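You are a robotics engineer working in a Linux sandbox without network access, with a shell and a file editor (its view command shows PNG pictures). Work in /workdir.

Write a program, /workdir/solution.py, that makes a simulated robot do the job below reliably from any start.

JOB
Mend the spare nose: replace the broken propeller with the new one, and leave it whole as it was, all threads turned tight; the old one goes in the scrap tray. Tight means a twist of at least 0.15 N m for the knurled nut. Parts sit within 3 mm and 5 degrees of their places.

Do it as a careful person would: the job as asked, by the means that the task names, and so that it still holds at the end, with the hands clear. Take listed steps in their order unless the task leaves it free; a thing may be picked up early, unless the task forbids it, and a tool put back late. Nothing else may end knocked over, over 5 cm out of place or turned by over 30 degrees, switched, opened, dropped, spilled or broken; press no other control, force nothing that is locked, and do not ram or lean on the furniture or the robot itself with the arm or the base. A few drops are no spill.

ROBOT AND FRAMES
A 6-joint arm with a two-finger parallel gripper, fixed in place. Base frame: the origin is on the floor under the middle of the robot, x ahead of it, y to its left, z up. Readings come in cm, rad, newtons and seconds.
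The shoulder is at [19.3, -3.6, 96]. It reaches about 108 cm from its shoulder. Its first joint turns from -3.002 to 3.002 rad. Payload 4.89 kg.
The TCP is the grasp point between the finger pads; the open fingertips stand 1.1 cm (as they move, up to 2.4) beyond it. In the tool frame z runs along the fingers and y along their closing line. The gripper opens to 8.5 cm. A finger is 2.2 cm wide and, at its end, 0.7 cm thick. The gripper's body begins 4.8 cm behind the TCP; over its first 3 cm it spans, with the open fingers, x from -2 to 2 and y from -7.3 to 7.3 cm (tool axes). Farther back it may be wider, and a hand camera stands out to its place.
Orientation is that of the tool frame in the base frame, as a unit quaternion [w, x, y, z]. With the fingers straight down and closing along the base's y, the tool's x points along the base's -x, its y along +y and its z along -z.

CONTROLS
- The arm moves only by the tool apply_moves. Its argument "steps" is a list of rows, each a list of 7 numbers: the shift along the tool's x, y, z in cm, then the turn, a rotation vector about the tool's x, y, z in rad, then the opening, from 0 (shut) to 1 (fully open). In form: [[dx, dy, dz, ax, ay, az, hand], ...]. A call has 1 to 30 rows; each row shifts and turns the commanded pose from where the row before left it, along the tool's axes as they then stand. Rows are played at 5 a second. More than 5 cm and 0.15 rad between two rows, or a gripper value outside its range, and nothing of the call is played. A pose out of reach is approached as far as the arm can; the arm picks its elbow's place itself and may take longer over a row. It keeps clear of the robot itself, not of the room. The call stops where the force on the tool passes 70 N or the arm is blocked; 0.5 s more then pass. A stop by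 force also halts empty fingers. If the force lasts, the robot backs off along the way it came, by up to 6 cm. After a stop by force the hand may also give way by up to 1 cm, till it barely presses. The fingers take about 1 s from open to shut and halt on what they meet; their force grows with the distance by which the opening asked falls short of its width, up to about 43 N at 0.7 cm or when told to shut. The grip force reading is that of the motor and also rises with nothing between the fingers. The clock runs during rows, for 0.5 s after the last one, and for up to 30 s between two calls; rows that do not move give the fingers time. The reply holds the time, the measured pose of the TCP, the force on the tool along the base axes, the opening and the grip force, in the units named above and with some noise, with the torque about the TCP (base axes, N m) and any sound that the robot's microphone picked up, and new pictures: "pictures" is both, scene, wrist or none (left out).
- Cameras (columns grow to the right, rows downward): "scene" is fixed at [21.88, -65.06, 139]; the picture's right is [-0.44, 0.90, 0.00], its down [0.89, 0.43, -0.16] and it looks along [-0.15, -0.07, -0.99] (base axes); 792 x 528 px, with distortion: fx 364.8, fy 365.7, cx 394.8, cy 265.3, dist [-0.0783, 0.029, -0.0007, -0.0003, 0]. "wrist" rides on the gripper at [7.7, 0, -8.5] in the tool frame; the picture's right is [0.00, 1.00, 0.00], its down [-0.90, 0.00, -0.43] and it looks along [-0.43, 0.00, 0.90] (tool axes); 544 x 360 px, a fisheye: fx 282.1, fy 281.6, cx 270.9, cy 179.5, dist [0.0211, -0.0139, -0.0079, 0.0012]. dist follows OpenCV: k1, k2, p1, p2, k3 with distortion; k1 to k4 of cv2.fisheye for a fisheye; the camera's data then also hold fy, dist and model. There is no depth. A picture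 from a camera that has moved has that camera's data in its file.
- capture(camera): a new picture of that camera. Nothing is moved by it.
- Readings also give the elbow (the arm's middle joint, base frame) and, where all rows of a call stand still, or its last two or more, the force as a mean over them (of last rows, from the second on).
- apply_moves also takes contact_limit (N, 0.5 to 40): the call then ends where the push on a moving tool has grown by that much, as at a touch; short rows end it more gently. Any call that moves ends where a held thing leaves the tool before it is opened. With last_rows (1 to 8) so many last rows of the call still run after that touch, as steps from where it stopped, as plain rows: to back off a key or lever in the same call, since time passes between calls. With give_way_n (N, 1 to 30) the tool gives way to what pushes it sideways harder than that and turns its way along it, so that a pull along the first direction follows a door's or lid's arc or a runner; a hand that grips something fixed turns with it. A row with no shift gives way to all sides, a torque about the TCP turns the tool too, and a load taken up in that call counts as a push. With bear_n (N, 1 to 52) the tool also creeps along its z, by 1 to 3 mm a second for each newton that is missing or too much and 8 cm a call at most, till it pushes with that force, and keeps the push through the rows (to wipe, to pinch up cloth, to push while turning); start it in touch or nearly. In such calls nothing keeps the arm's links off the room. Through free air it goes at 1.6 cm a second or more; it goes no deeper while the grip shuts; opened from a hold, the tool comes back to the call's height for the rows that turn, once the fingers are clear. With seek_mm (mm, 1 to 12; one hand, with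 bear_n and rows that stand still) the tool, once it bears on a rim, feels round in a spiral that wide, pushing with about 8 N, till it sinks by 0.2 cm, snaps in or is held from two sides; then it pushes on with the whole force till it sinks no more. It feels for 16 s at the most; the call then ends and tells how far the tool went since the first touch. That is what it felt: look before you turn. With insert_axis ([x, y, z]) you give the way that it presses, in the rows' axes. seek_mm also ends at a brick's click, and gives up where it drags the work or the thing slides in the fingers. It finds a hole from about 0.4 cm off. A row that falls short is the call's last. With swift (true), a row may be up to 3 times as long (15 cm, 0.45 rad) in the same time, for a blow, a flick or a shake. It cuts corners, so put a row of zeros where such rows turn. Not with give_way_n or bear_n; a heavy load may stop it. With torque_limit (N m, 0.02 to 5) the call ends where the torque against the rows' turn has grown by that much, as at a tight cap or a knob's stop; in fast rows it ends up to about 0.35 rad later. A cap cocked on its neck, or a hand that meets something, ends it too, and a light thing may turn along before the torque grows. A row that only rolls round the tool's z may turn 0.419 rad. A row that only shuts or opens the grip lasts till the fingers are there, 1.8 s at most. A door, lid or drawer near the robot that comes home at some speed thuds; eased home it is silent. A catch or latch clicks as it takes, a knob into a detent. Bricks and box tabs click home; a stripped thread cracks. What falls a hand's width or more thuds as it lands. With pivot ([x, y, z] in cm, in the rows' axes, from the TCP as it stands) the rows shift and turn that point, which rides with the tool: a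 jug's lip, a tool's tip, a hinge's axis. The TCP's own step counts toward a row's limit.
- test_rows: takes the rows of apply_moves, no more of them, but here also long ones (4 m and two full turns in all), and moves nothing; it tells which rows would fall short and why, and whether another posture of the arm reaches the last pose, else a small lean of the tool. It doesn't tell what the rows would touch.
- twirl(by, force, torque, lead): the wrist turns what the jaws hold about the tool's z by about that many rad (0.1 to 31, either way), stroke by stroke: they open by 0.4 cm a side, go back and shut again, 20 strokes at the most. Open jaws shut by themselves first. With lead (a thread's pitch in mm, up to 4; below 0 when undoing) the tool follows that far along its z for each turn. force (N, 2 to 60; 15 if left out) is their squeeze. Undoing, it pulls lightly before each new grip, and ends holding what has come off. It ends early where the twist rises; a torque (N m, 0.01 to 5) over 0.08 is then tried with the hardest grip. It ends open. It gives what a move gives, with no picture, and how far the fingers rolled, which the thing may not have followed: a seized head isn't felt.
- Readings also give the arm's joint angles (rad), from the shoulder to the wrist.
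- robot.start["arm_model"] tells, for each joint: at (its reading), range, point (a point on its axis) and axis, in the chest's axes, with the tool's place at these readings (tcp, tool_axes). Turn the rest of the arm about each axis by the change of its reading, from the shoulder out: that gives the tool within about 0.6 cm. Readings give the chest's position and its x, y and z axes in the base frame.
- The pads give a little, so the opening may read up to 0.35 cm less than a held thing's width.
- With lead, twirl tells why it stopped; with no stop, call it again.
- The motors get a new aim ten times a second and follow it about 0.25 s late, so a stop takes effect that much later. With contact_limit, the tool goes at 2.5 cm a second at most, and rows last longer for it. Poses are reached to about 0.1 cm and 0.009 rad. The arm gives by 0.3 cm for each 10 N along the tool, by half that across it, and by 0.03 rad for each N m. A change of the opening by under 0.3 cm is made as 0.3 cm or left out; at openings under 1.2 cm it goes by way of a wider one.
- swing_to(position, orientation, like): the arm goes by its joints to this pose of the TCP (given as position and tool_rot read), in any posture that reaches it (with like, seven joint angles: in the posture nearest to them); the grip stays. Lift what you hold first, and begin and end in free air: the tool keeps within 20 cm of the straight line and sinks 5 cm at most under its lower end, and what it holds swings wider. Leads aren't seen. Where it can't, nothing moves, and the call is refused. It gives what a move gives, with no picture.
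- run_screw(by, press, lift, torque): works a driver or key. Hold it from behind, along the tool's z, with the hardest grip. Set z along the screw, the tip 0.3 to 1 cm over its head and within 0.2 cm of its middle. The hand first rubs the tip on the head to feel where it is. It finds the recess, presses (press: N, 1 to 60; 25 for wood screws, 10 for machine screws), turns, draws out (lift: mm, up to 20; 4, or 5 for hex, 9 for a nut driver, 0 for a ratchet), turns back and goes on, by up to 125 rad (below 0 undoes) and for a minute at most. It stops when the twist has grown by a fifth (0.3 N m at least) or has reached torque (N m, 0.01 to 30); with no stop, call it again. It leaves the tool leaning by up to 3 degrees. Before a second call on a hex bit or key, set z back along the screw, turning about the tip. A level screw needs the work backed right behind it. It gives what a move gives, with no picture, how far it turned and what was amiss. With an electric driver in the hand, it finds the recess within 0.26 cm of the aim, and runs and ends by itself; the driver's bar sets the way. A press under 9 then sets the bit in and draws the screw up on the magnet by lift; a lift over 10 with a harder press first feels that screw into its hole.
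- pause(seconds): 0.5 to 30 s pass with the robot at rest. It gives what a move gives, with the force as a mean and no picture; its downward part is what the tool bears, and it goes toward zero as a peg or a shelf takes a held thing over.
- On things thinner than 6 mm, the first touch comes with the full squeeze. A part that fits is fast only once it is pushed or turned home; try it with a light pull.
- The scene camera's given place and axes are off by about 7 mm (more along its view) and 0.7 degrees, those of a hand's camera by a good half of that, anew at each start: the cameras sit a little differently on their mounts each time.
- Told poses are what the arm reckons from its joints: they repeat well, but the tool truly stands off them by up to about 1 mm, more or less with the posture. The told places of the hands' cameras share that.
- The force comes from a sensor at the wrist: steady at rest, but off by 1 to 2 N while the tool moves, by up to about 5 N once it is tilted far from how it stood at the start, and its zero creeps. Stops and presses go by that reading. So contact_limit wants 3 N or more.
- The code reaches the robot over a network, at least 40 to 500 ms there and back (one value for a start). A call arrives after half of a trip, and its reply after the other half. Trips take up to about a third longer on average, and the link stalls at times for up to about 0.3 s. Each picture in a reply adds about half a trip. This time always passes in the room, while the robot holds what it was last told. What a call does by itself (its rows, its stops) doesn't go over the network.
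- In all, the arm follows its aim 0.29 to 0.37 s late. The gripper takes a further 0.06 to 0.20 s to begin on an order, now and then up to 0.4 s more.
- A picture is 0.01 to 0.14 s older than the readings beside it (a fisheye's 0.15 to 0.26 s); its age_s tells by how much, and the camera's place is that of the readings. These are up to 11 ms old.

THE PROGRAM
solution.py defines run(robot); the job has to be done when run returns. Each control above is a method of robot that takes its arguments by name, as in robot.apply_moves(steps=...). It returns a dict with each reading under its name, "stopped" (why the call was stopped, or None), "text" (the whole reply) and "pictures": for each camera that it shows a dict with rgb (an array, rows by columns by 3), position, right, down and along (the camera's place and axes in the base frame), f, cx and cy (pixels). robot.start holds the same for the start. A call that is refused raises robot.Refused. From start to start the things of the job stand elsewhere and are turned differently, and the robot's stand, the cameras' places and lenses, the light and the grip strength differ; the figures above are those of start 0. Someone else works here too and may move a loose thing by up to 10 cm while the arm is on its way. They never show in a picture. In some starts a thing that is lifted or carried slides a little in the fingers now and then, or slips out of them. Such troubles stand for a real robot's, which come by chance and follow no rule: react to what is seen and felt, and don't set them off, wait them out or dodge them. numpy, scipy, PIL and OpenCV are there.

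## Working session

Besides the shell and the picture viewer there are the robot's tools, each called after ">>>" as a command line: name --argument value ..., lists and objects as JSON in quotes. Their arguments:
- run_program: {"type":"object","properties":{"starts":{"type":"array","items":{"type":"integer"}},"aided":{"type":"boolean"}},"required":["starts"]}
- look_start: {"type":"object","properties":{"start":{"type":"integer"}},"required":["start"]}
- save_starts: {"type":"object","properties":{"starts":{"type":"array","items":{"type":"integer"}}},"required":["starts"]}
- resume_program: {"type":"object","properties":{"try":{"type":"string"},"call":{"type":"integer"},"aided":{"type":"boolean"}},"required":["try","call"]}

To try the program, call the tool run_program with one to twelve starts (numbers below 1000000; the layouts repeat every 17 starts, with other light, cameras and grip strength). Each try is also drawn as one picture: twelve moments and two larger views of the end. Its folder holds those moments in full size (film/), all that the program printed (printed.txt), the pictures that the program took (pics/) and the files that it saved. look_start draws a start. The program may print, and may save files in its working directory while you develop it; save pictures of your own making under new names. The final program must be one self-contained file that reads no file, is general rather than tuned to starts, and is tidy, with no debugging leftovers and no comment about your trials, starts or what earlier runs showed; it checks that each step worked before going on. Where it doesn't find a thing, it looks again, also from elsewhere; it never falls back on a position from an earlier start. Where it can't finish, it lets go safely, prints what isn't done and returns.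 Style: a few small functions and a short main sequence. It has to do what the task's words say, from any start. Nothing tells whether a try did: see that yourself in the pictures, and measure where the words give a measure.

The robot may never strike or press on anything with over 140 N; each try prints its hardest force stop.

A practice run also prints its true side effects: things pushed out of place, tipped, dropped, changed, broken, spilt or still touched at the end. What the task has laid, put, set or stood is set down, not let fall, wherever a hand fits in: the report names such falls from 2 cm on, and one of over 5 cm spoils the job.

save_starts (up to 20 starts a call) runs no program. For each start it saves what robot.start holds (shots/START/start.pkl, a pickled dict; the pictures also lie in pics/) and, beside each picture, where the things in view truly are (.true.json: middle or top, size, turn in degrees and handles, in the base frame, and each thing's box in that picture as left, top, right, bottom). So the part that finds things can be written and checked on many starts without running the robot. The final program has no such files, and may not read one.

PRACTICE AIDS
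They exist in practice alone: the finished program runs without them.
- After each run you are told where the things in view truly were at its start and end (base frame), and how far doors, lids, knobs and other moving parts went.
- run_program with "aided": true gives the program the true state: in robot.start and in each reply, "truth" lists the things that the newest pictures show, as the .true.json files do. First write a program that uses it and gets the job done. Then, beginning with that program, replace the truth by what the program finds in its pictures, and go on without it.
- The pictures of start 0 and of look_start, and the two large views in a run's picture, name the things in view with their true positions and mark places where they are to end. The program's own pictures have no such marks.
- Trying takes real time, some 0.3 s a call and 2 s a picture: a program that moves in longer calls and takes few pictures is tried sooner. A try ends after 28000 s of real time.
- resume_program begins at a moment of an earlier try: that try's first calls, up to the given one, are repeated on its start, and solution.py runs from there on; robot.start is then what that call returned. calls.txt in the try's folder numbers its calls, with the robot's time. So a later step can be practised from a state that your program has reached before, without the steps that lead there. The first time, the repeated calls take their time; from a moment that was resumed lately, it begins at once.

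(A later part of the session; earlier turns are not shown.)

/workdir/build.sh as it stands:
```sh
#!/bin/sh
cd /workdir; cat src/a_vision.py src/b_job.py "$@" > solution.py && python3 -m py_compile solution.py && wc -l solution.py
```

```bash
cd /workdir && cat src/b_job.py
```

```text
# ---------------------------------------------------------------- moving

class Arm:
    """The robot's controls in terms of the base frame; notices when the held part slides or is gone."""

    def __init__(self, robot):
        self.robot, self.opening, self.mount, self.held = robot, 1.0, np.zeros(6), None
        self.chest = np.array(robot.start["chest position"]), np.array(robot.start["chest axes"]).T
        self.base = at(self.chest[0] + self.chest[1] @ robot.start["arm_model"]["point"][0], 0)
        self.read(robot.start)

    def read(self, reply):
        self.place, self.force = np.array(reply["position"], float), np.array(reply["wrist_force"], float)
        self.axes = Rotation.from_quat(np.roll(reply["tool_rot"], -1)).as_matrix()
        self.gap, self.joints, self.twist = reply["finger_gap"], reply["joint angles"], reply["torque"][2]

    def do(self, control, **arguments):
        gap, reply = self.gap, getattr(self.robot, control)(**arguments)
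        self.read(reply)
        if self.held and (self.gap < 0.6 * self.held.width or "left the tool" in reply["text"]):
            self.held = None
            raise Slipped("it slipped out of the fingers")
        if self.held and self.gap < gap - 0.15:
            raise Trouble("it slid in the fingers")
        return reply

    def stay(self, rows=3, **limits):
        return self.do("apply_moves", steps=[[0, 0, 0, 0, 0, 0, self.opening]] * rows, **limits)

    def set_gap(self, gap):
        self.opening = min(1.0, gap / 8.5)
        self.stay()

    def outward(self, place):
        """The heading at which the wrist's last joint stands in the middle of its range."""
        return bearing(place - self.base) - 0.17

    def easiest(self, heading, place):
        """The heading or its opposite, whichever turns the wrist less."""
        return self.outward(place) + wrap(heading - self.outward(place), np.pi)

    def rows(self, place, axes, step, angle):
        """Rows that lead round the base to a pose, turning the way that keeps the wrist within its range."""
        aim = self.place - self.axes @ (self.force @ self.axes * [0.015, 0.015, 0.03])   # before the arm gave
        first, last = (np.array([apart(p, self.base), bearing(p - self.base), p[2]]) for p in (aim, place))
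        last[1] = first[1] + wrap(last[1] - first[1])
        z, w = Rotation.from_matrix(axes @ self.axes.T).as_quat()[2:]
        wrist = self.joints[6] + last[1] - first[1]
        yaw = wrist - wrap(wrist - 2 * np.arctan2(z, w))
        tilt = Rotation.from_matrix(turn(-yaw * UP) @ axes @ self.axes.T).as_rotvec()
        length = np.linalg.norm((last - first) * [1, max(first[0], last[0]), 1])
        poses = []
        for t in np.linspace(0, 1, int(max(length / step, (abs(yaw) + np.linalg.norm(tilt)) / angle)) + 2):
            radius, round_base, height = first + t * (last - first)
            poses.append((at(radius * way(round_base), height), turn(t * yaw * UP) @ turn(t * tilt) @ self.axes))
        return [np.r_[a.T @ (q - p), Rotation.from_matrix(a.T @ b).as_rotvec(), self.opening].tolist()
                for (p, a), (q, b) in zip(poses, poses[1:])]

    def go(self, place, axes=None, step=None, slack=0.4, **limits):
        """Move to a pose; with a contact_limit, tell whether a touch ended the move."""
        axes = self.axes if axes is None else axes
        for tolerance in (slack, 2 * slack):
            rows = self.rows(place, axes, step or (2 if self.held else 4), 0.14) + [[0] * 6 + [self.opening]]
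            for first in range(0, len(rows), 30):
                if self.do("apply_moves", steps=rows[first:first + 30], **limits)["stopped"] and limits:
                    return True
            askew = Rotation.from_matrix(self.axes.T @ axes).magnitude()
            if max(np.linalg.norm(self.place - place), 10 * askew) < tolerance:
                return False
        raise Trouble("the arm did not get there")

    def creep(self, place):
        return self.go(place, step=0.15, contact_limit=4)

    def reaches(self, place, axes):
        return "fall short" not in self.robot.test_rows(steps=self.rows(place, axes, 20, 0.7))["text"]

    def within_reach(self, place, axes):
        """The place, drawn toward the base as far as need be."""
        while apart(place, self.base) > 70 and not self.reaches(place, axes):
            place = place - 2 * way(bearing(place - self.base))
        return place

    def look(self, place, heading, pitch=0.0):
        axes = facing(heading, pitch) @ DOWN
        self.go(self.within_reach(place, axes), axes, slack=5)
        view = View(self.robot.capture(camera="wrist")["pictures"]["wrist"], self.mount)
        if self.held:
            middle = int(view.lens[0, 2])
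            view.clear[:, middle - 35:middle + 35] = 0
        return view

    def swing(self, joints):
        """Go by the joints to these angles."""
        model = self.robot.start["arm_model"]
        place, axes = np.array(model["tcp"]), np.array(model["tool_axes"]).T
        for k in reversed(range(len(joints))):
            change = turn(np.array(model["axis"][k]) * (joints[k] - model["at"][k]))
            place, axes = model["point"][k] + change @ (place - model["point"][k]), change @ axes
        place, axes = self.chest[0] + self.chest[1] @ place, Rotation.from_matrix(self.chest[1] @ axes)
        self.do("swing_to", position=place.tolist(), orientation=np.roll(axes.as_quat(), 1).tolist(), like=joints)
        if not np.allclose(self.joints, joints, atol=0.2):
            raise Trouble("the arm cannot change its posture")

    def unfold(self):
        """Turn the arm away from the robot's mast; if it leans back over its base, bring it over to the front."""
        first = self.joints[0]
        folded = abs(wrap(first - bearing(self.place - self.base))) > np.pi / 2
        change = turn(((-0.3 if folded else np.clip(first, -1.6, 1.6)) - first) * UP)
        self.go(self.base + change @ (self.place - self.base), change @ self.axes, slack=5)
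        if folded:
            self.swing([-0.3, -0.1, 0.0, 1.3, 1.2, np.pi / 2, self.joints[6]])


# ---------------------------------------------------------------- the work place

class Job:
    """What is known of the work place in this run."""

    def __init__(self, robot):
        self.arm = Arm(robot)
        self.tip = None                  # of the shaft
        self.heading = None              # along the fitted propeller
        self.run = None                  # from the broken propeller's hub to its whole tip
        self.cradle = self.rack = self.tray = self.stand = None      # the stand bears the new propeller
        self.spots = {}                  # part: where to lay it aside, and the heading for that
        self.places = {}                 # part: the middle of its underside, as last known
        self.seated = {CONE, NUT, WASHER, OLD}
        self.heights = {}                # part: its underside as seen before the repair
        self.grip = None                 # TCP and tool axes in the held part's frame
        self.whole_blade = 0             # whether the held propeller's whole blade is in front (1) or behind (-1)

    @property
    def bench(self):
        return self.tip[2] - NOSE_HEIGHT

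    def seat(self, part):
        return self.tip - part.seat * UP

    def over(self, place):
        """The TCP above a place, high enough to pass over the nose; flat parts are carried lower."""
        return at(place, self.tip[2] + (6 if self.arm.held in (None, CONE) else 4.2))

    def hand_for(self, foot, frame):
        return foot + frame @ self.grip[0], frame @ self.grip[1]


def nose_guesses(arm):
    """Likely places of the cone: from the scene camera, then from the wrist as it sweeps the bench."""
    z = USUAL_BENCH + NOSE_HEIGHT - 1
    yield from noses(View(arm.robot.capture(camera="scene")["pictures"]["scene"]), z)
    for angle in sorted(np.arange(-1.6, 1.7, 0.53), key=lambda a: abs(a - bearing(arm.place - arm.base))):
        yield from noses(arm.look(at(arm.base + 66 * way(angle), z + 28), angle), z)


def find_nose(arm):
    for guess in nose_guesses(arm):
        out = arm.outward(guess)
        views = [arm.look(guess + facing(out) @ [-12, side, 25], out) for side in (-6, 6)]
        for points in product(*(noses(view, guess[2])[:2] for view in views)):
            cone, miss = meet(views, points)
            if miss < 0.7 and any(apart(p, cone) < 1 for p in blobs(views[1], "red", cone[2], 9.5, 16)):
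                return cone, views
    raise Trouble("the nose is nowhere to be seen")


def survey(job):
    """Find the nose, check the wrist camera's mount round it, and find the rack, the tray and both propellers."""
    arm = job.arm
    arm.unfold()
    cone, views = find_nose(arm)
    out = arm.outward(cone)
    for back, height, aside, pitch in ((7, 18, 1.1, 0), (7, 18, -0.6, 0), (7, 10, 0.4, 0.5), (0, 9, -1.5, 0),
                                       (0, 9, 1.5, 0)):
        views.append(arm.look(cone + facing(out) @ [-back, 0, height], out + aside, pitch))
    arm.mount = calibrate(views)
    job.tip = cone + (CONE.seat - CONE.mark) * UP
    foot = sight_at_seat(job, CONE).foot
    job.tip, job.heights[CONE] = foot + CONE.seat * UP, foot[2]
    blades = [tip - job.tip for view in views[-2:] for tip in blobs(view, "orange", job.seat(OLD)[2] + 0.6, 0.7, 2)
              if abs(apart(tip, job.tip) - BLADE) < 0.5]
    job.rack = rectangle(views[:4], "wood", RACK, at(job.tip, job.bench + RACK[2]), 22)
    if not blades or not job.rack:
        raise Trouble("the broken propeller or the rack is not to be seen")
    job.run = np.median(blades, 0)
    job.heading = arm.easiest(bearing(job.run), job.tip)
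    job.cradle = Box(job.tip, job.heading, CRADLE)
    job.places = {part: job.seat(part) for part in job.seated}
    choose_spots(job, views[3])
    job.tray = find_tray(job, views[:4], at(job.tip, job.bench + 0.6 * TRAY[2]), 36)
    foot, run, _ = find(job, NEW)
    job.stand = Box(foot, bearing(run), (3.6, 3.6, foot[2] - job.bench))


def choose_spots(job, view):
    """Flat places on the rack, clear of its pegs, for the small parts; the bench before it for a propeller."""
    def row(heading):
        return [middle + along * way(heading) for along in RACK_SPOTS]

    middle, angle, _ = job.rack
    angle = min((angle, angle + np.pi), key=lambda end: sum(view.roughness(grid(spot, 1.2, 0.1)) for spot in row(end)))
    before = at(middle + 5.5 * way(bearing(middle - job.tip)) + 2.8 * way(angle), job.bench)
    job.rack = Box(middle, angle, RACK)
    for part, spot in zip((CONE, WASHER, NUT, OLD, NEW), [*row(angle), before, before]):
        job.spots[part] = spot, job.arm.easiest(angle, spot)


def lookouts(job):
    """Wide views of the work place from several sides."""
    out = job.arm.outward(job.tip)
    for back, aside in ((12, 0.4), (3, 1.6), (3, -1.2), (-4, 0.4), (20, -0.5), (0, 2.6), (0, -2.4)):
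        yield job.arm.look(job.tip + facing(out) @ [-back, 0, 19], out + aside)


def find_tray(job, views, near, within):
    more = lookouts(job)
    while views:
        tray = rectangle(views, "black", TRAY, near, within)
        if tray:
            return tray
        views = list(islice(more, 2))
    raise Lost("the scrap tray is nowhere to be seen")


def hints(job, view, part, foot, within):
    """A part's marks in this view, but for look-alikes: the other loose parts and the letters in the tray."""
    others = [place for other, place in job.places.items() if other is not part and place[2] < job.bench + 3]
    return [points for points in marks(view, part, foot + part.mark * UP, within)
            if all(apart(centre(part, points), place) > 2 for place in others)
            and (part is not WASHER or outside(job.tray, points[0]) > 0)]


def sight(job, part, foot):
    """Measure a part that is near `foot` from two sides."""
    arm, seen, blind = job.arm, [], 0
    arm.opening = 1.0
    for aside in (1.57, -1.57, 1.57, 0.4, -0.9, 0.9, -0.4):
        view = arm.look(job.over(foot), arm.outward(foot) + aside)
        found = hints(job, view, part, foot, 11)
        blind += not found
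        if blind > 1 + 2 * bool(seen):
            break
        if found and apart(centre(part, found[0]), foot) > 3:
            foot, seen = at(centre(part, found[0]), foot[2]), []
        elif found:
            seen = seen[-1:] + [(view, found[0])]
        if found and len(seen) == 2:
            views, (a, b) = zip(*seen)
            ends, misses = zip(*(meet(views, pair) for pair in zip(a, b if apart(a[0], b[0]) < BLADE else b[::-1])))
            middle = centre(part, ends)
            if max(misses) < 0.25 and job.bench - 1 < middle[2] < job.tip[2] + 4 and marks(view, part, middle, 1.5):
                job.places[part] = middle - part.mark * UP
                return Sighting(job.places[part], ends[0] - middle, views)
    return None


def sight_at_seat(job, part):
    found = sight(job, part, job.seat(part))
    if not found or apart(found.foot, job.tip) > 2:
        raise Trouble(f"the {part.name} is not to be seen on the nose")
    return found


def find(job, part):
    """Measure a part where it was last known, or else wherever the wide views hint at it."""
    def guesses():
        if part in job.places:
            yield job.places[part]
        for view in lookouts(job):
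            for level, within in ((at(job.tip, job.bench + 0.7), 32), (job.seat(part), 4)):
                for points in hints(job, view, part, level, within)[:2]:
                    yield at(centre(part, points), level[2])

    refuted = []
    for guess in guesses():
        if all(np.linalg.norm(guess - other) > 1.5 for other in refuted):
            found = sight(job, part, guess)
            if found:
                return found
            refuted.append(guess)
    raise Lost(f"the {part.name} is nowhere to be seen")


# ---------------------------------------------------------------- taking and laying down

def rise(job):
    """Draw back along the fingers, then go up and bring the hand upright."""
    arm = job.arm
    if arm.place[2] < job.over(arm.place)[2] - 0.5:
        arm.do("apply_moves", steps=[[0, 0, -0.4, 0, 0, 0, arm.opening]] * 10)
        arm.go(arm.within_reach(job.over(arm.place), upright(arm.axes)), upright(arm.axes))


def approach(job, place, axes):
    """Go up, across, and down along the fingers to a pose; tell whether something was touched on the way down."""
    arm = job.arm
    rise(job)
    back = place - min(6, job.over(place)[2] - place[2]) * axes[:, 2]
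    arm.go(arm.within_reach(job.over(back), upright(axes)), upright(axes))
    return (arm.go(arm.within_reach(back, axes), axes, step=0.5, contact_limit=10)   # leaning shifts the force's zero
            or arm.go(place, axes, step=0.5, contact_limit=5))


def grip_pose(part, foot, heading, pitch):
    """TCP and tool axes at which the fingers hold a part and clear what it lies on."""
    axes = facing(heading, pitch) @ DOWN
    pad = np.array([0.6 * np.sign(pitch), 0, fingertips(part.width)])
    return foot + (part.hold + 0.5 * abs(pitch)) * UP - axes @ pad, axes


def grasp(job, part, foot, stance, slope=0.0, feel=False):
    """Shut the fingers on a part; with `feel`, they first touch what it lies on."""
    arm = job.arm
    place, axes = grip_pose(part, foot, *stance)
    arm.set_gap(part.width + 1.5)
    if approach(job, place - 1.5 * axes[:, 2], axes):
        raise Trouble("something is in the way of the hand")
    if arm.creep(place - 0.8 * feel * UP):
        arm.go(arm.place + 0.22 * UP)
    if arm.place[2] > place[2] + 0.8:
        raise Trouble("something is in the way of the fingers")
    arm.set_gap(0)
    if abs(arm.gap - part.width) > 0.15:
        raise Trouble("the fingers did not get hold of it")
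    arm.held, frame = part, facing(stance[0], slope)
    job.grip = frame.T @ (place - foot), frame.T @ axes


def release(job):
    arm = job.arm
    arm.held = None
    arm.set_gap(arm.gap + 1.2)
    rise(job)


def lower(job, foot, frame):
    """Bring the held part down till it rests at about this pose; the cone may have slid far down the fingers."""
    place, axes = job.hand_for(foot, frame)
    if approach(job, place + (3.5 if job.arm.held is CONE else 1.5) * UP, axes):
        raise Trouble("something is in the way")
    if not job.arm.creep(place - 1.5 * UP):
        raise Trouble("there is nothing to set it on")


def park(job, part):
    spot, heading = job.spots[part]
    lower(job, spot, facing(heading))
    job.places[part] = spot
    release(job)


def obstacles(job, part):
    """The nose, its lock pin, the rack's pegs, the other parts and the boxes' edges, as balls: x, y, z, radius."""
    pin = job.tip - 6.3 * UP + 6.1 * way(bearing(job.rack.middle - job.tip))
    balls = [(*job.tip - 8.7 * UP, 5.5), (*job.tip - 2 * UP, 2), (*pin, 1)]
    balls += [(*job.rack.middle + along * way(job.rack.heading) + 0.9 * UP, 0.7) for along in RACK_PEGS]
    balls += [(*job.places[other] + other.mark * UP, other.width / 2)
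              for other in (CONE, NUT, WASHER) if other.name != part.name]
    if job.seated & {OLD, NEW}:
        balls += [(*job.seat(NEW) + 0.5 * UP + along * way(job.heading), 1.3) for along in range(-9, 10, 2)]
    for middle, heading, size in (job.cradle, job.rack, job.stand, job.tray):
        for along, side in product(np.linspace(-0.5, 0.5, 21), (-0.5, 0.5)):
            for edge in np.array([[along, side, 1], [side, along, 1]]):
                balls.append((*at(middle, job.bench) + facing(heading) @ (edge * np.subtract(size, 0.7)), 0.6))
    return np.array(balls)


def overlap(balls, part, place, axes):
    """How deep the hand, opened for this part, would cut into these balls."""
    hand = [(7.7, 0, -9.5, 2.5), (0, 0, -17, 4.5), (0, 0, -24, 6)]
    for side, (y, z, radius) in product((-1, 1), ((1.1, 1.3, 0.9), (1.8, -1.5, 1.4), (3.2, -5, 2.2), (0.3, -10, 4))):
        hand.append((0, side * (y + part.width / 2), z, radius))
    hand = np.array(hand)
    distances = np.linalg.norm((place + hand[:, :3] @ axes.T)[:, None] - balls[:, :3], axis=2)
    return max(0, (hand[:, 3:] + balls[:, 3] - distances).max())


def best_stance(job, part, seen, choices, tried, liked=0.0):
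    """The reachable heading and pitch that leave the fingers and the hand most room; new ones come first."""
    balls, pad = obstacles(job, part), grid(np.zeros(3), 1.3, 0.1) * [1, 0.4, 0]
    pads = np.vstack([pad + [0, side * (part.width / 2 + 1), 0.3] for side in (-1, 1)])

    def cost(stance):
        heading, pitch = stance
        clutter = sum(view.roughness(seen.foot + pads @ facing(heading).T) for view in seen.views)
        again = sum(abs(wrap(heading - old[0], np.pi)) < 0.4 and pitch == old[1] for old in tried)
        effort = 2 * abs(pitch - liked) + wrap(heading - job.arm.outward(seen.foot)) ** 4 / 50
        return 2 * overlap(balls, part, *grip_pose(part, seen.foot, *stance)) + 6 * clutter + 1.5 * again + effort

    for stance in sorted(choices, key=cost):
        place, axes = grip_pose(part, seen.foot, *stance)
        if job.arm.reaches(place + 2 * UP, axes):
            tried.append(stance)
            return stance
    raise Trouble("it lies out of reach")


def drag_clear(job, part, seen, tried):
    """If a part lies too close by something to be gripped, draw it into the open under the shut fingertips."""
    arm, steps = job.arm, np.arange(10)
    paths = seen.foot + way(np.arange(16) * np.pi / 8)[:, None] * steps[:, None]
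    room = [outside(job.cradle, paths) - (part in (OLD, NEW)), outside(job.rack, paths), outside(job.stand, paths)]
    lack = np.maximum(0, 2.7 - np.min([*room, abs(outside(job.tray, paths))], 0))
    cost = steps + 8 * lack + 99 * (np.maximum.accumulate(lack, 1) > lack[0, 0] + 0.3)
    shift = paths.reshape(-1, 3)[cost.argmin()] - seen.foot
    if not shift.any() or seen.foot[2] > job.bench + 1.6 or (outside(job.rack, seen.foot) < -0.5 and len(tried) < 3):
        return False
    fingers, choices = part._replace(width=0, hold=1), product(np.arange(12) * np.pi / 6, (0, 0.55))
    place, axes = grip_pose(fingers, seen.foot, *best_stance(job, fingers, seen, choices, tried))
    arm.set_gap(0)
    if approach(job, place + 1.3 * UP, axes) or not arm.creep(place - 1.2 * UP):
        raise Trouble("the fingers cannot get at it")
    arm.go(arm.place + 1.1 * shift, step=0.12, slack=3, bear_n=5)
    job.places[part] = seen.foot + shift
    rise(job)
    return True


def stand_up(job, part, seen, tried):
    """If a part lies on its side, take it with its top toward the camera and tip it onto its base on the rack."""
    shape, depth = SHAPES[part], part.hold + 0.8
    base, heading, tilt = fit_shape(seen.views, shape, seen.foot + part.mark * UP)
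    if not tilt:
        return False
    foot = base + shape.belly * facing(heading, tilt)[:, 2] - depth * UP
    choices = product([heading], (0.45, 0.25, 0, -0.4))
    grasp(job, part, foot, best_stance(job, part, seen._replace(foot=foot), choices, tried, liked=0.45))
    rise(job)
    spot, poses = job.spots[part][0], []
    for aside in (-1.5, 1.5, -1.1, 1.8):                           # leaning sideways keeps the forearm high
        frame = facing(job.arm.outward(spot) + aside, -shape.lean) @ DOWN @ job.grip[1].T
        poses.append((spot + 1.9 * UP - depth * frame[:, 2], frame))
    poses.sort(key=lambda pose: overlap(obstacles(job, part), part, *job.hand_for(*pose)))
    lower(job, *next((pose for pose in poses if job.arm.reaches(*job.hand_for(*pose))), poses[0]))
    job.places[part] = spot
    release(job)
    tried.clear()
    return True


def take(job, part, tried):
    """Get the part into the hand, or else into a better place for that; tell whether it is held squarely."""
    seen = Sighting(job.seat(part), job.run, ()) if part in job.seated else find(job, part)
    if part is not CONE and len(tried) % 2 and drag_clear(job, part, seen, tried):
        return False
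    if part in SHAPES and seen.views and stand_up(job, part, seen, tried):
        return False
    job.seated.discard(part)
    on_shaft = apart(seen.foot, job.tip) < 0.6
    spot, heading = (job.tip, job.heading) if on_shaft else job.spots[part]
    if part in (OLD, NEW):
        heading += wrap(bearing(seen.run) - heading, np.pi)
        choices = product((heading, heading + np.pi), (0, 0.35, -0.35))
    else:
        choices = product(heading + np.arange(24) * np.pi / 12, (0, 0.25, 0.45, -0.45))
    if on_shaft or apart(seen.foot, spot) < 0.7 and not tried:
        tried.append((heading, 0))
    else:
        best_stance(job, part, seen, choices, tried)
    heading, pitch = tried[-1]
    job.whole_blade = np.sign(seen.run @ way(heading))
    slope = 0 if on_shaft else np.arcsin(job.whole_blade * seen.run[2] / BLADE)
    grasp(job, part, seen.foot, (heading, pitch), slope, feel=part is not CONE and seen.foot[2] < job.bench + 1.3)
    if part is NUT and on_shaft:
        unscrew(job)
    return not pitch and abs(slope) < 0.06


def move(job, part, put):
    """Take a part and put it; after a mishap, find it and take it afresh."""
    arm, tried = job.arm, []
    for _ in range(16):
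        try:
            if arm.held:
                park(job, part)
                tried = []
            if take(job, part, tried) or (arm.held and put in (park, scrap)):
                tried = []
                return put(job, part)
        except Lost:
            raise
        except Trouble as trouble:
            print(f"{part.name}: {trouble}")
            if isinstance(trouble, Slipped):
                job.places[part] = job.seat(part) if apart(arm.place, job.tip) < 1 else at(arm.place, job.bench)
            if not arm.held:
                release(job)
    raise Trouble(f"gave up on the {part.name}")


# ---------------------------------------------------------------- the steps

def measure_shaft(job):
    """See the shaft's axis in the nut, and feel the height of its tip."""
    arm = job.arm
    foot = sight_at_seat(job, NUT).foot
    job.heights[NUT] = foot[2]
    arm.set_gap(0)
    place = at(foot, job.tip[2] + fingertips(0))
    if approach(job, place + 1.2 * UP, facing(job.heading) @ DOWN) or not arm.creep(place - 0.8 * UP):
        raise Trouble("the shaft's tip is not where it was seen")
    job.tip = at(foot, arm.place[2] - fingertips(0) + 0.05)
    rise(job)


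def unscrew(job):
    arm = job.arm
    arm.do("apply_moves", steps=[[0, 0, 0, 0, 0, -0.1, 0]] * 8)   # breaks it loose with the hardest grip
    arm.held = None
    if not any("come off" in arm.do("twirl", by=-25, force=20, lead=-1)["text"] for _ in range(5)):
        raise Trouble("it does not come off its thread")
    arm.held = NUT
    job.tip = at(arm.place, job.tip[2])                            # the fingers have centred on the shaft


def scrap(job, part):
    """Lay the broken propeller lengthwise into the tray, rolling the hand where the tray is far."""
    arm = job.arm
    rise(job)
    out = arm.outward(job.tray.middle)
    views = [arm.look(job.over(job.tray.middle) + 12 * UP, out + aside) for aside in (-1.0, 0.3)]
    job.tray = find_tray(job, views, job.tray.middle, 14)
    heading = arm.easiest(job.tray.heading, job.tray.middle)
    foot = at(job.tray.middle - (0.8 + 1.35 * job.whole_blade) * way(heading), job.bench + 0.4)
    for roll in np.arange(5) * 0.12 * np.sign(wrap(out - heading)):
        frame = facing(heading, 0, roll)
        place, axes = job.hand_for(foot, frame)
        if arm.reaches(place + 3 * UP + way(out), axes):
            break
    lower(job, foot, frame)
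    job.places[part] = foot
    release(job)
    hub, run, _ = find(job, part)
    if max(outside(job.tray, hub + end * run) for end in (1.11, -0.82)) > -0.4 or hub[2] > job.bench + 1.5:
        raise Trouble("it does not lie in the tray")


def fit(job, part, proud=0.0):
    """Lower the held part onto the shaft, feeling for the hole if need be, till it stands `proud` over its seat."""
    arm = job.arm
    place, axes = job.hand_for(job.seat(part) + proud * UP, facing(job.heading))
    if not approach(job, place + (part.seat - proud + 1) * UP, axes):
        arm.creep(place - 0.7 * UP)
    for reach in (4, 8):
        if arm.place[2] > place[2] + 0.55:
            arm.stay(bear_n=6, seek_mm=reach)
    if abs(arm.place[2] - place[2]) > 0.55:
        raise Trouble("it does not go down the shaft")
    job.places[part] = job.seat(part)


def fit_propeller(job, part):
    fit(job, part)
    release(job)
    for _ in range(4):
        foot, run, _ = sight_at_seat(job, part)
        if abs(foot[2] - job.seat(part)[2]) > 0.5:
            raise Trouble("it does not lie on the backplate")
        askew = wrap(bearing(run) - job.heading, np.pi)
        if abs(askew) < 0.035:
            job.seated.add(part)
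            return
        grasp(job, part, job.seat(part), (job.heading + askew, 0))
        job.arm.go(job.arm.place, facing(job.heading) @ DOWN)
        release(job)
    raise Trouble("it does not stay in line")


def fit_washer(job, part):
    fit(job, part)
    release(job)


def fit_nut(job, part):
    """Run the nut down its thread, then turn it in small steps with the hardest grip till it is tight."""
    arm = job.arm
    fit(job, part, proud=0.6)
    arm.held = None
    if not any("rose to" in arm.do("twirl", by=25, force=20, lead=1, torque=0.3)["text"] for _ in range(5)):
        raise Trouble("it does not run down its thread")
    arm.set_gap(arm.gap)
    arm.go(job.hand_for(job.seat(part), facing(job.heading))[0], facing(job.heading) @ DOWN)
    slack = arm.twist
    arm.set_gap(0)
    for _ in range(40):
        if arm.twist - slack > 0.27:
            break
        arm.do("apply_moves", steps=[[0, 0, 0, 0, 0, 0.015, 0], [0] * 7])
    else:
        raise Trouble("it does not get tight")
    release(job)
    check_height(job, part)


def fit_cone(job, part):
    fit(job, part, proud=0.15)
    if "snap" not in job.arm.stay(8, bear_n=27)["text"]:
        raise Trouble("it does not snap on")
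    job.arm.go(job.arm.place)
    release(job)
    check_height(job, part)


def check_height(job, part):
    if abs(sight_at_seat(job, part).foot[2] - job.heights[part]) > 0.3:
        raise Trouble("it does not sit as low as before")


def withdraw(job):
    """Set down what is still held and take the hand away."""
    with suppress(Trouble, job.arm.robot.Refused):
        if job.arm.held:
            park(job, job.arm.held)
    with suppress(Trouble, job.arm.robot.Refused):
        if job.tip is not None:
            release(job)
            job.arm.look(job.tip + facing(job.arm.outward(job.tip)) @ [-14, 0, 20], job.arm.outward(job.tip))


def run(robot):
    job = Job(robot)
    steps = [("find the nose and its parts", survey),
             ("take the cone off", move, CONE, park),
             ("measure the shaft", measure_shaft),
             ("undo the nut", move, NUT, park),
             ("take the washer off", move, WASHER, park),
             ("lay the broken propeller in the scrap tray", move, OLD, scrap),
             ("fit the new propeller", move, NEW, fit_propeller),
             ("fit the washer", move, WASHER, fit_washer),
             ("tighten the nut", move, NUT, fit_nut),
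             ("snap the cone on", move, CONE, fit_cone)]
    try:
        while steps:
            _, step, *arguments = steps[0]
            step(job, *arguments)
            steps.pop(0)
        print("The nose is mended.")
    except (Trouble, robot.Refused) as trouble:
        print(f"Stopped: {trouble}. Not done: " + "; ".join(step[0] for step in steps))
    withdraw(job)
```

```bash
cd /workdir && cat dev/hook.py && ls runs/046_start108 && sed -n 100,175p runs/046_start108/log.txt | cut -c1-260
```

```text
# ======== development hook
import pickle as _pk, builtins as _b, traceback as _tb
_LOG = open('log.txt', 'w'); _N = [0]; _T = {}; _C = [0]; _JOB = []
def _log(*a): _b.print(*a, file=_LOG, flush=True)
def print(*a): _log('PRINT', *a); _b.print('[%s]' % _C[0], *a)
np.set_printoptions(precision=2, suppress=True, linewidth=200)
_SKIP = ('elbow','joint angles','chest position','chest axes','clock','position','torque','wrist_force','finger_gap','gripper_force','tool_rot',"joints allow a turn about the tool's z of",'mean force')
class _Spy:
    def __init__(s, r): s.r = r; s.start = r.start; s.Refused = r.Refused; s.last = r.start
    def __getattr__(s, name):
        def call(**k):
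            if name == 'apply_moves' and 'DROP' in globals(): k = DROP(s, k)
            l = getattr(s.r, name)(**k); _C[0] += 1
            for t in l.get('truth') or []: _T[t['name']] = t
            if name == 'capture':
                _N[0] += 1; _pk.dump(dict(pic=l['pictures'][k['camera']], truth=l.get('truth'), mount=_JOB[0].arm.mount), open('%03d.pkl' % _N[0], 'wb')); _log('  pic', _N[0])
            elif name == 'test_rows':
                if 'every row' not in l['text']: _log('  test', l['text'][:110])
            else:
                s.last = l
                _log('  #%d' % _C[0], name[:5], l.get('clock'), l.get('position'), l.get('wrist_force'), l['torque'][2], l.get('finger_gap'), 'q7 %.1f' % l['joint angles'][6], {a: b for a, b in k.items() if a not in ('steps', 'position', 'orientation')} or '', *[x[:150] for x in l['text'].split('\n') if x.split(':')[0] not in _SKIP and 'changed by as much' not in x])
            return l
        return call
def _wrap(name):
    f = globals()[name]
    def g(*a, **k):
        _log(name.upper(), *[x.name if isinstance(x, Part) else np.array(x) if isinstance(x, tuple) else getattr(x, '__name__', x) for x in a[1:] if isinstance(x, Part) or not isinstance(x, (list, View, Sighting, product)) and np.ndim(x) < 2], k or '')
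        r = f(*a, **k)
        if r is not None and name not in ('find_nose', 'rack_spots'): _log(' ->', name, *(r[:2] if name == 'sight' else [r]))
        if name == 'sight':
            t = [v for n, v in _T.items() if a[1].name in n]
            if t: _log('    truth', t[0].get('centre'), t[0].get('foot_top_z'), t[0].get('yaw'), t[0].get('tilt'))
        return r
    g.__name__ = name; globals()[name] = g
for _n in ('sight', 'grasp', 'park', 'scrap', 'fit', 'lower', 'find_tray', 'calibrate', 'measure_shaft', 'find_nose', 'best_stance', 'fit_shape', 'drag_clear'): _wrap(_n)
_init = Job.__init__
def _i(s, r): _init(s, r); _JOB.append(s)
Job.__init__ = _i
_run = run
def run(robot): _run(_Spy(robot))
001.pkl
002.pkl
003.pkl
004.pkl
005.pkl
006.pkl
007.pkl
008.pkl
009.pkl
010.pkl
011.pkl
012.pkl
013.pkl
014.pkl
015.pkl
016.pkl
017.pkl
018.pkl
019.pkl
020.pkl
021.pkl
022.pkl
023.pkl
024.pkl
025.pkl
026.pkl
027.pkl
028.pkl
029.pkl
030.pkl
031.pkl
calls.txt
film
film.png
log.txt
pics
printed.txt
solution.py
PARK washer 
LOWER [  9.03 -76.51  74.78] 
  #109 apply 347.0 [20.48, -85.53, 90.95] [0.8, -0.4, 0.0] 0.0 2.07 q7 0.8 
  #111 apply 348.3 [20.48, -85.51, 91.13] [0.8, -0.1, 0.0] 0.01 2.07 q7 0.8 
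  #113 apply 351.0 [9.06, -76.51, 91.24] [0.6, -0.4, 0.3] 0.01 2.07 q7 0.7 
  #115 apply 354.7 [9.04, -76.49, 84.7] [0.8, 0.0, 0.9] 0.03 2.07 q7 0.7 {'contact_limit': 10}
  #116 apply 358.1 [9.03, -76.51, 78.83] [1.0, -0.5, 0.5] 0.03 2.07 q7 0.6 {'contact_limit': 5}
  #117 apply 361.5 [9.03, -76.51, 77.34] [1.0, -0.2, 1.0] 0.03 2.07 q7 0.6 {'contact_limit': 4}
  #118 apply 363.2 [9.03, -76.51, 77.33] [0.9, -0.2, 0.7] 0.02 3.26 q7 0.6 
  #119 apply 366.2 [9.04, -76.55, 81.36] [0.5, -0.5, 0.2] 0.0 3.26 q7 0.6 
  #121 apply 367.9 [9.05, -76.55, 92.95] [1.0, -0.2, 0.4] 0.0 3.26 q7 0.6 
SIGHT spinner cone [  5.78 -79.76  74.78] 
  #123 apply 372.2 [5.78, -79.82, 92.92] [0.5, 0.5, 0.0] 0.01 8.53 q7 -1.6 
  pic 16
  #126 apply 378.2 [5.78, -79.78, 92.91] [0.2, -0.2, 0.1] 0.01 8.53 q7 1.6 
  pic 17
 -> sight [  5.84 -79.77  74.96] [0. 0. 0.]
    truth [5.9, -79.7, 77.1] [74.8, 79.3] -135.0 0
  #128 apply 380.6 [5.78, -79.78, 92.92] [0.5, -0.3, 0.1] 0.01 5.44 q7 1.6 
  #130 apply 383.1 [5.87, -79.77, 92.99] [0.6, -0.3, -0.3] 0.02 5.44 q7 0.6 
  #132 apply 387.4 [5.87, -79.83, 85.34] [1.0, -0.1, 0.1] 0.01 5.44 q7 0.6 {'contact_limit': 10}
  #133 apply 390.8 [5.8, -79.79, 79.32] [0.7, 0.2, 0.9] 0.02 5.44 q7 0.6 {'contact_limit': 5}
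  #134 apply 392.8 [5.8, -79.79, 79.34] [0.8, 0.2, 0.9] 0.01 3.43 q7 0.6 
  #135 apply 395.5 [5.84, -79.8, 83.35] [0.8, 0.1, -0.4] 0.02 3.43 q7 0.6 
  #137 apply 397.6 [5.85, -79.76, 92.95] [0.4, -0.4, -0.2] 0.01 3.43 q7 0.6 
PRINT HIGH GRIP 3.43
PARK spinner cone 
LOWER [  5.78 -79.76  74.78] 
  #139 apply 398.9 [5.75, -79.81, 92.95] [0.7, -0.1, -0.4] 0.0 3.43 q7 0.6 
  #141 apply 402.7 [5.8, -79.79, 87.02] [1.2, 0.2, 0.7] 0.02 0.0 q7 0.6 {'contact_limit': 10} stopped in row 13: the held thing left the tool; the commanded pose is now the measured one
PRINT spinner cone: it slipped out of the fingers
  #142 apply 404.3 [5.8, -79.8, 87.03] [1.2, 0.0, 0.9] 0.01 1.19 q7 0.6  heard: thud
  #143 apply 407.0 [5.8, -79.77, 91.03] [1.0, 0.5, 0.3] 0.02 1.19 q7 0.6 
  #145 apply 408.4 [5.78, -79.77, 92.99] [1.2, 0.0, 0.1] 0.0 1.19 q7 0.6 
SIGHT spinner cone [  5.8  -79.79  73.97] 
  #147 apply 412.7 [5.76, -79.78, 93.0] [0.3, 0.2, -0.4] 0.01 8.53 q7 -1.6 
  pic 18
  #150 apply 418.7 [5.79, -79.82, 93.01] [0.6, -0.2, 0.6] 0.01 8.53 q7 1.6 
  pic 19
    truth [-4.8, -68.8, 1.7] [-1.3, 4.7] -136.0 119
  #153 apply 423.2 [20.53, -73.44, 105.93] [0.6, -0.3, 0.5] 0.0 8.53 q7 -0.4 
  pic 20
  #156 apply 426.4 [20.46, -82.49, 105.9] [1.0, 0.5, 0.2] 0.02 8.53 q7 -1.6 
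  pic 21
  #159 apply 432.0 [20.48, -82.53, 105.97] [0.8, 0.1, -0.2] 0.02 8.53 q7 1.2 
  pic 22
SIGHT spinner cone [ 27.04 -54.8   74.67] 
  #161 apply 437.6 [26.96, -54.72, 93.01] [1.2, -0.1, 0.5] 0.03 8.53 q7 -1.6 
  pic 23
  #163 apply 443.5 [27.05, -54.8, 93.06] [0.7, 0.2, -0.3] 0.02 8.53 q7 1.5 
  pic 24
    truth [-4.8, -68.8, 1.7] [-1.3, 4.7] -136.0 119
  test would fall short: row 3 (row 3: joint 3 at its end (1 is at the shoulder); short by 5.3 cm and 0.227 rad; no c
  test would fall short: row 3 (row 3: joint 3 at its end (1 is at the shoulder); short by 3.2 cm and 0.14 rad; no cl
  test would fall short: row 3 (row 3: joint 3 at its end (1 is at the shoulder); short by 1.2 cm and 0.052 rad; no c
  #169 apply 448.0 [19.41, -83.57, 106.01] [1.3, -0.4, 0.0] 0.01 8.53 q7 -0.4 
  pic 25
SIGHT spinner cone [ 33.28 -60.69  74.67] 
  #171 apply 451.4 [33.35, -60.65, 93.06] [0.6, 0.3, 0.6] 0.02 8.53 q7 -1.6 
  pic 26
  #173 apply 457.2 [33.33, -60.63, 93.06] [0.3, 0.1, -0.2] 0.02 8.53 q7 1.5 
  pic 27
    truth [-4.8, -68.8, 1.7] [-1.3, 4.7] -136.0 119
  #175 apply 459.6 [20.4, -65.47, 105.94] [1.1, 0.5, 0.2] 0.01 8.53 q7 0.5 
  pic 28
  test would fall short: row 5 (row 5: joint 3 at its end (1 is at the shoulder); short by 1.4 cm and 0.192 rad; no c
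  #179 apply 465.8 [20.19, -83.49, 105.87] [0.5, 0.0, 0.1] 0.0 8.53 q7 -2.6 
  pic 29
  test would fall short: row 4, 5, 6, 7, 8 (row 4: joint 3 at its end (1 is at the shoulder); short by 0.3 cm and 0.2
  #183 apply 473.1 [20.15, -83.58, 105.86] [0.9, 0.3, 0.4] 0.01 8.53 q7 1.6 
  #184 apply 475.3 [20.17, -83.55, 105.87] [0.8, 0.7, -0.2] 0.01 8.53 q7 2.4 
  pic 30
PRINT FAILED the spinner cone is nowhere to be seen
  #186 apply 476.9 [20.17, -83.55, 105.87] [0.6, 0.5, -0.1] 0.02 8.53 q7 2.4 
  #188 apply 481.6 [20.47, -71.53, 106.98] [0.5, -0.5, -0.1] 0.02 8.53 q7 0.0 
  pic 31
```

```bash
cd /workdir && ./build.sh dev/hook.py
```

```text
1009 solution.py
```

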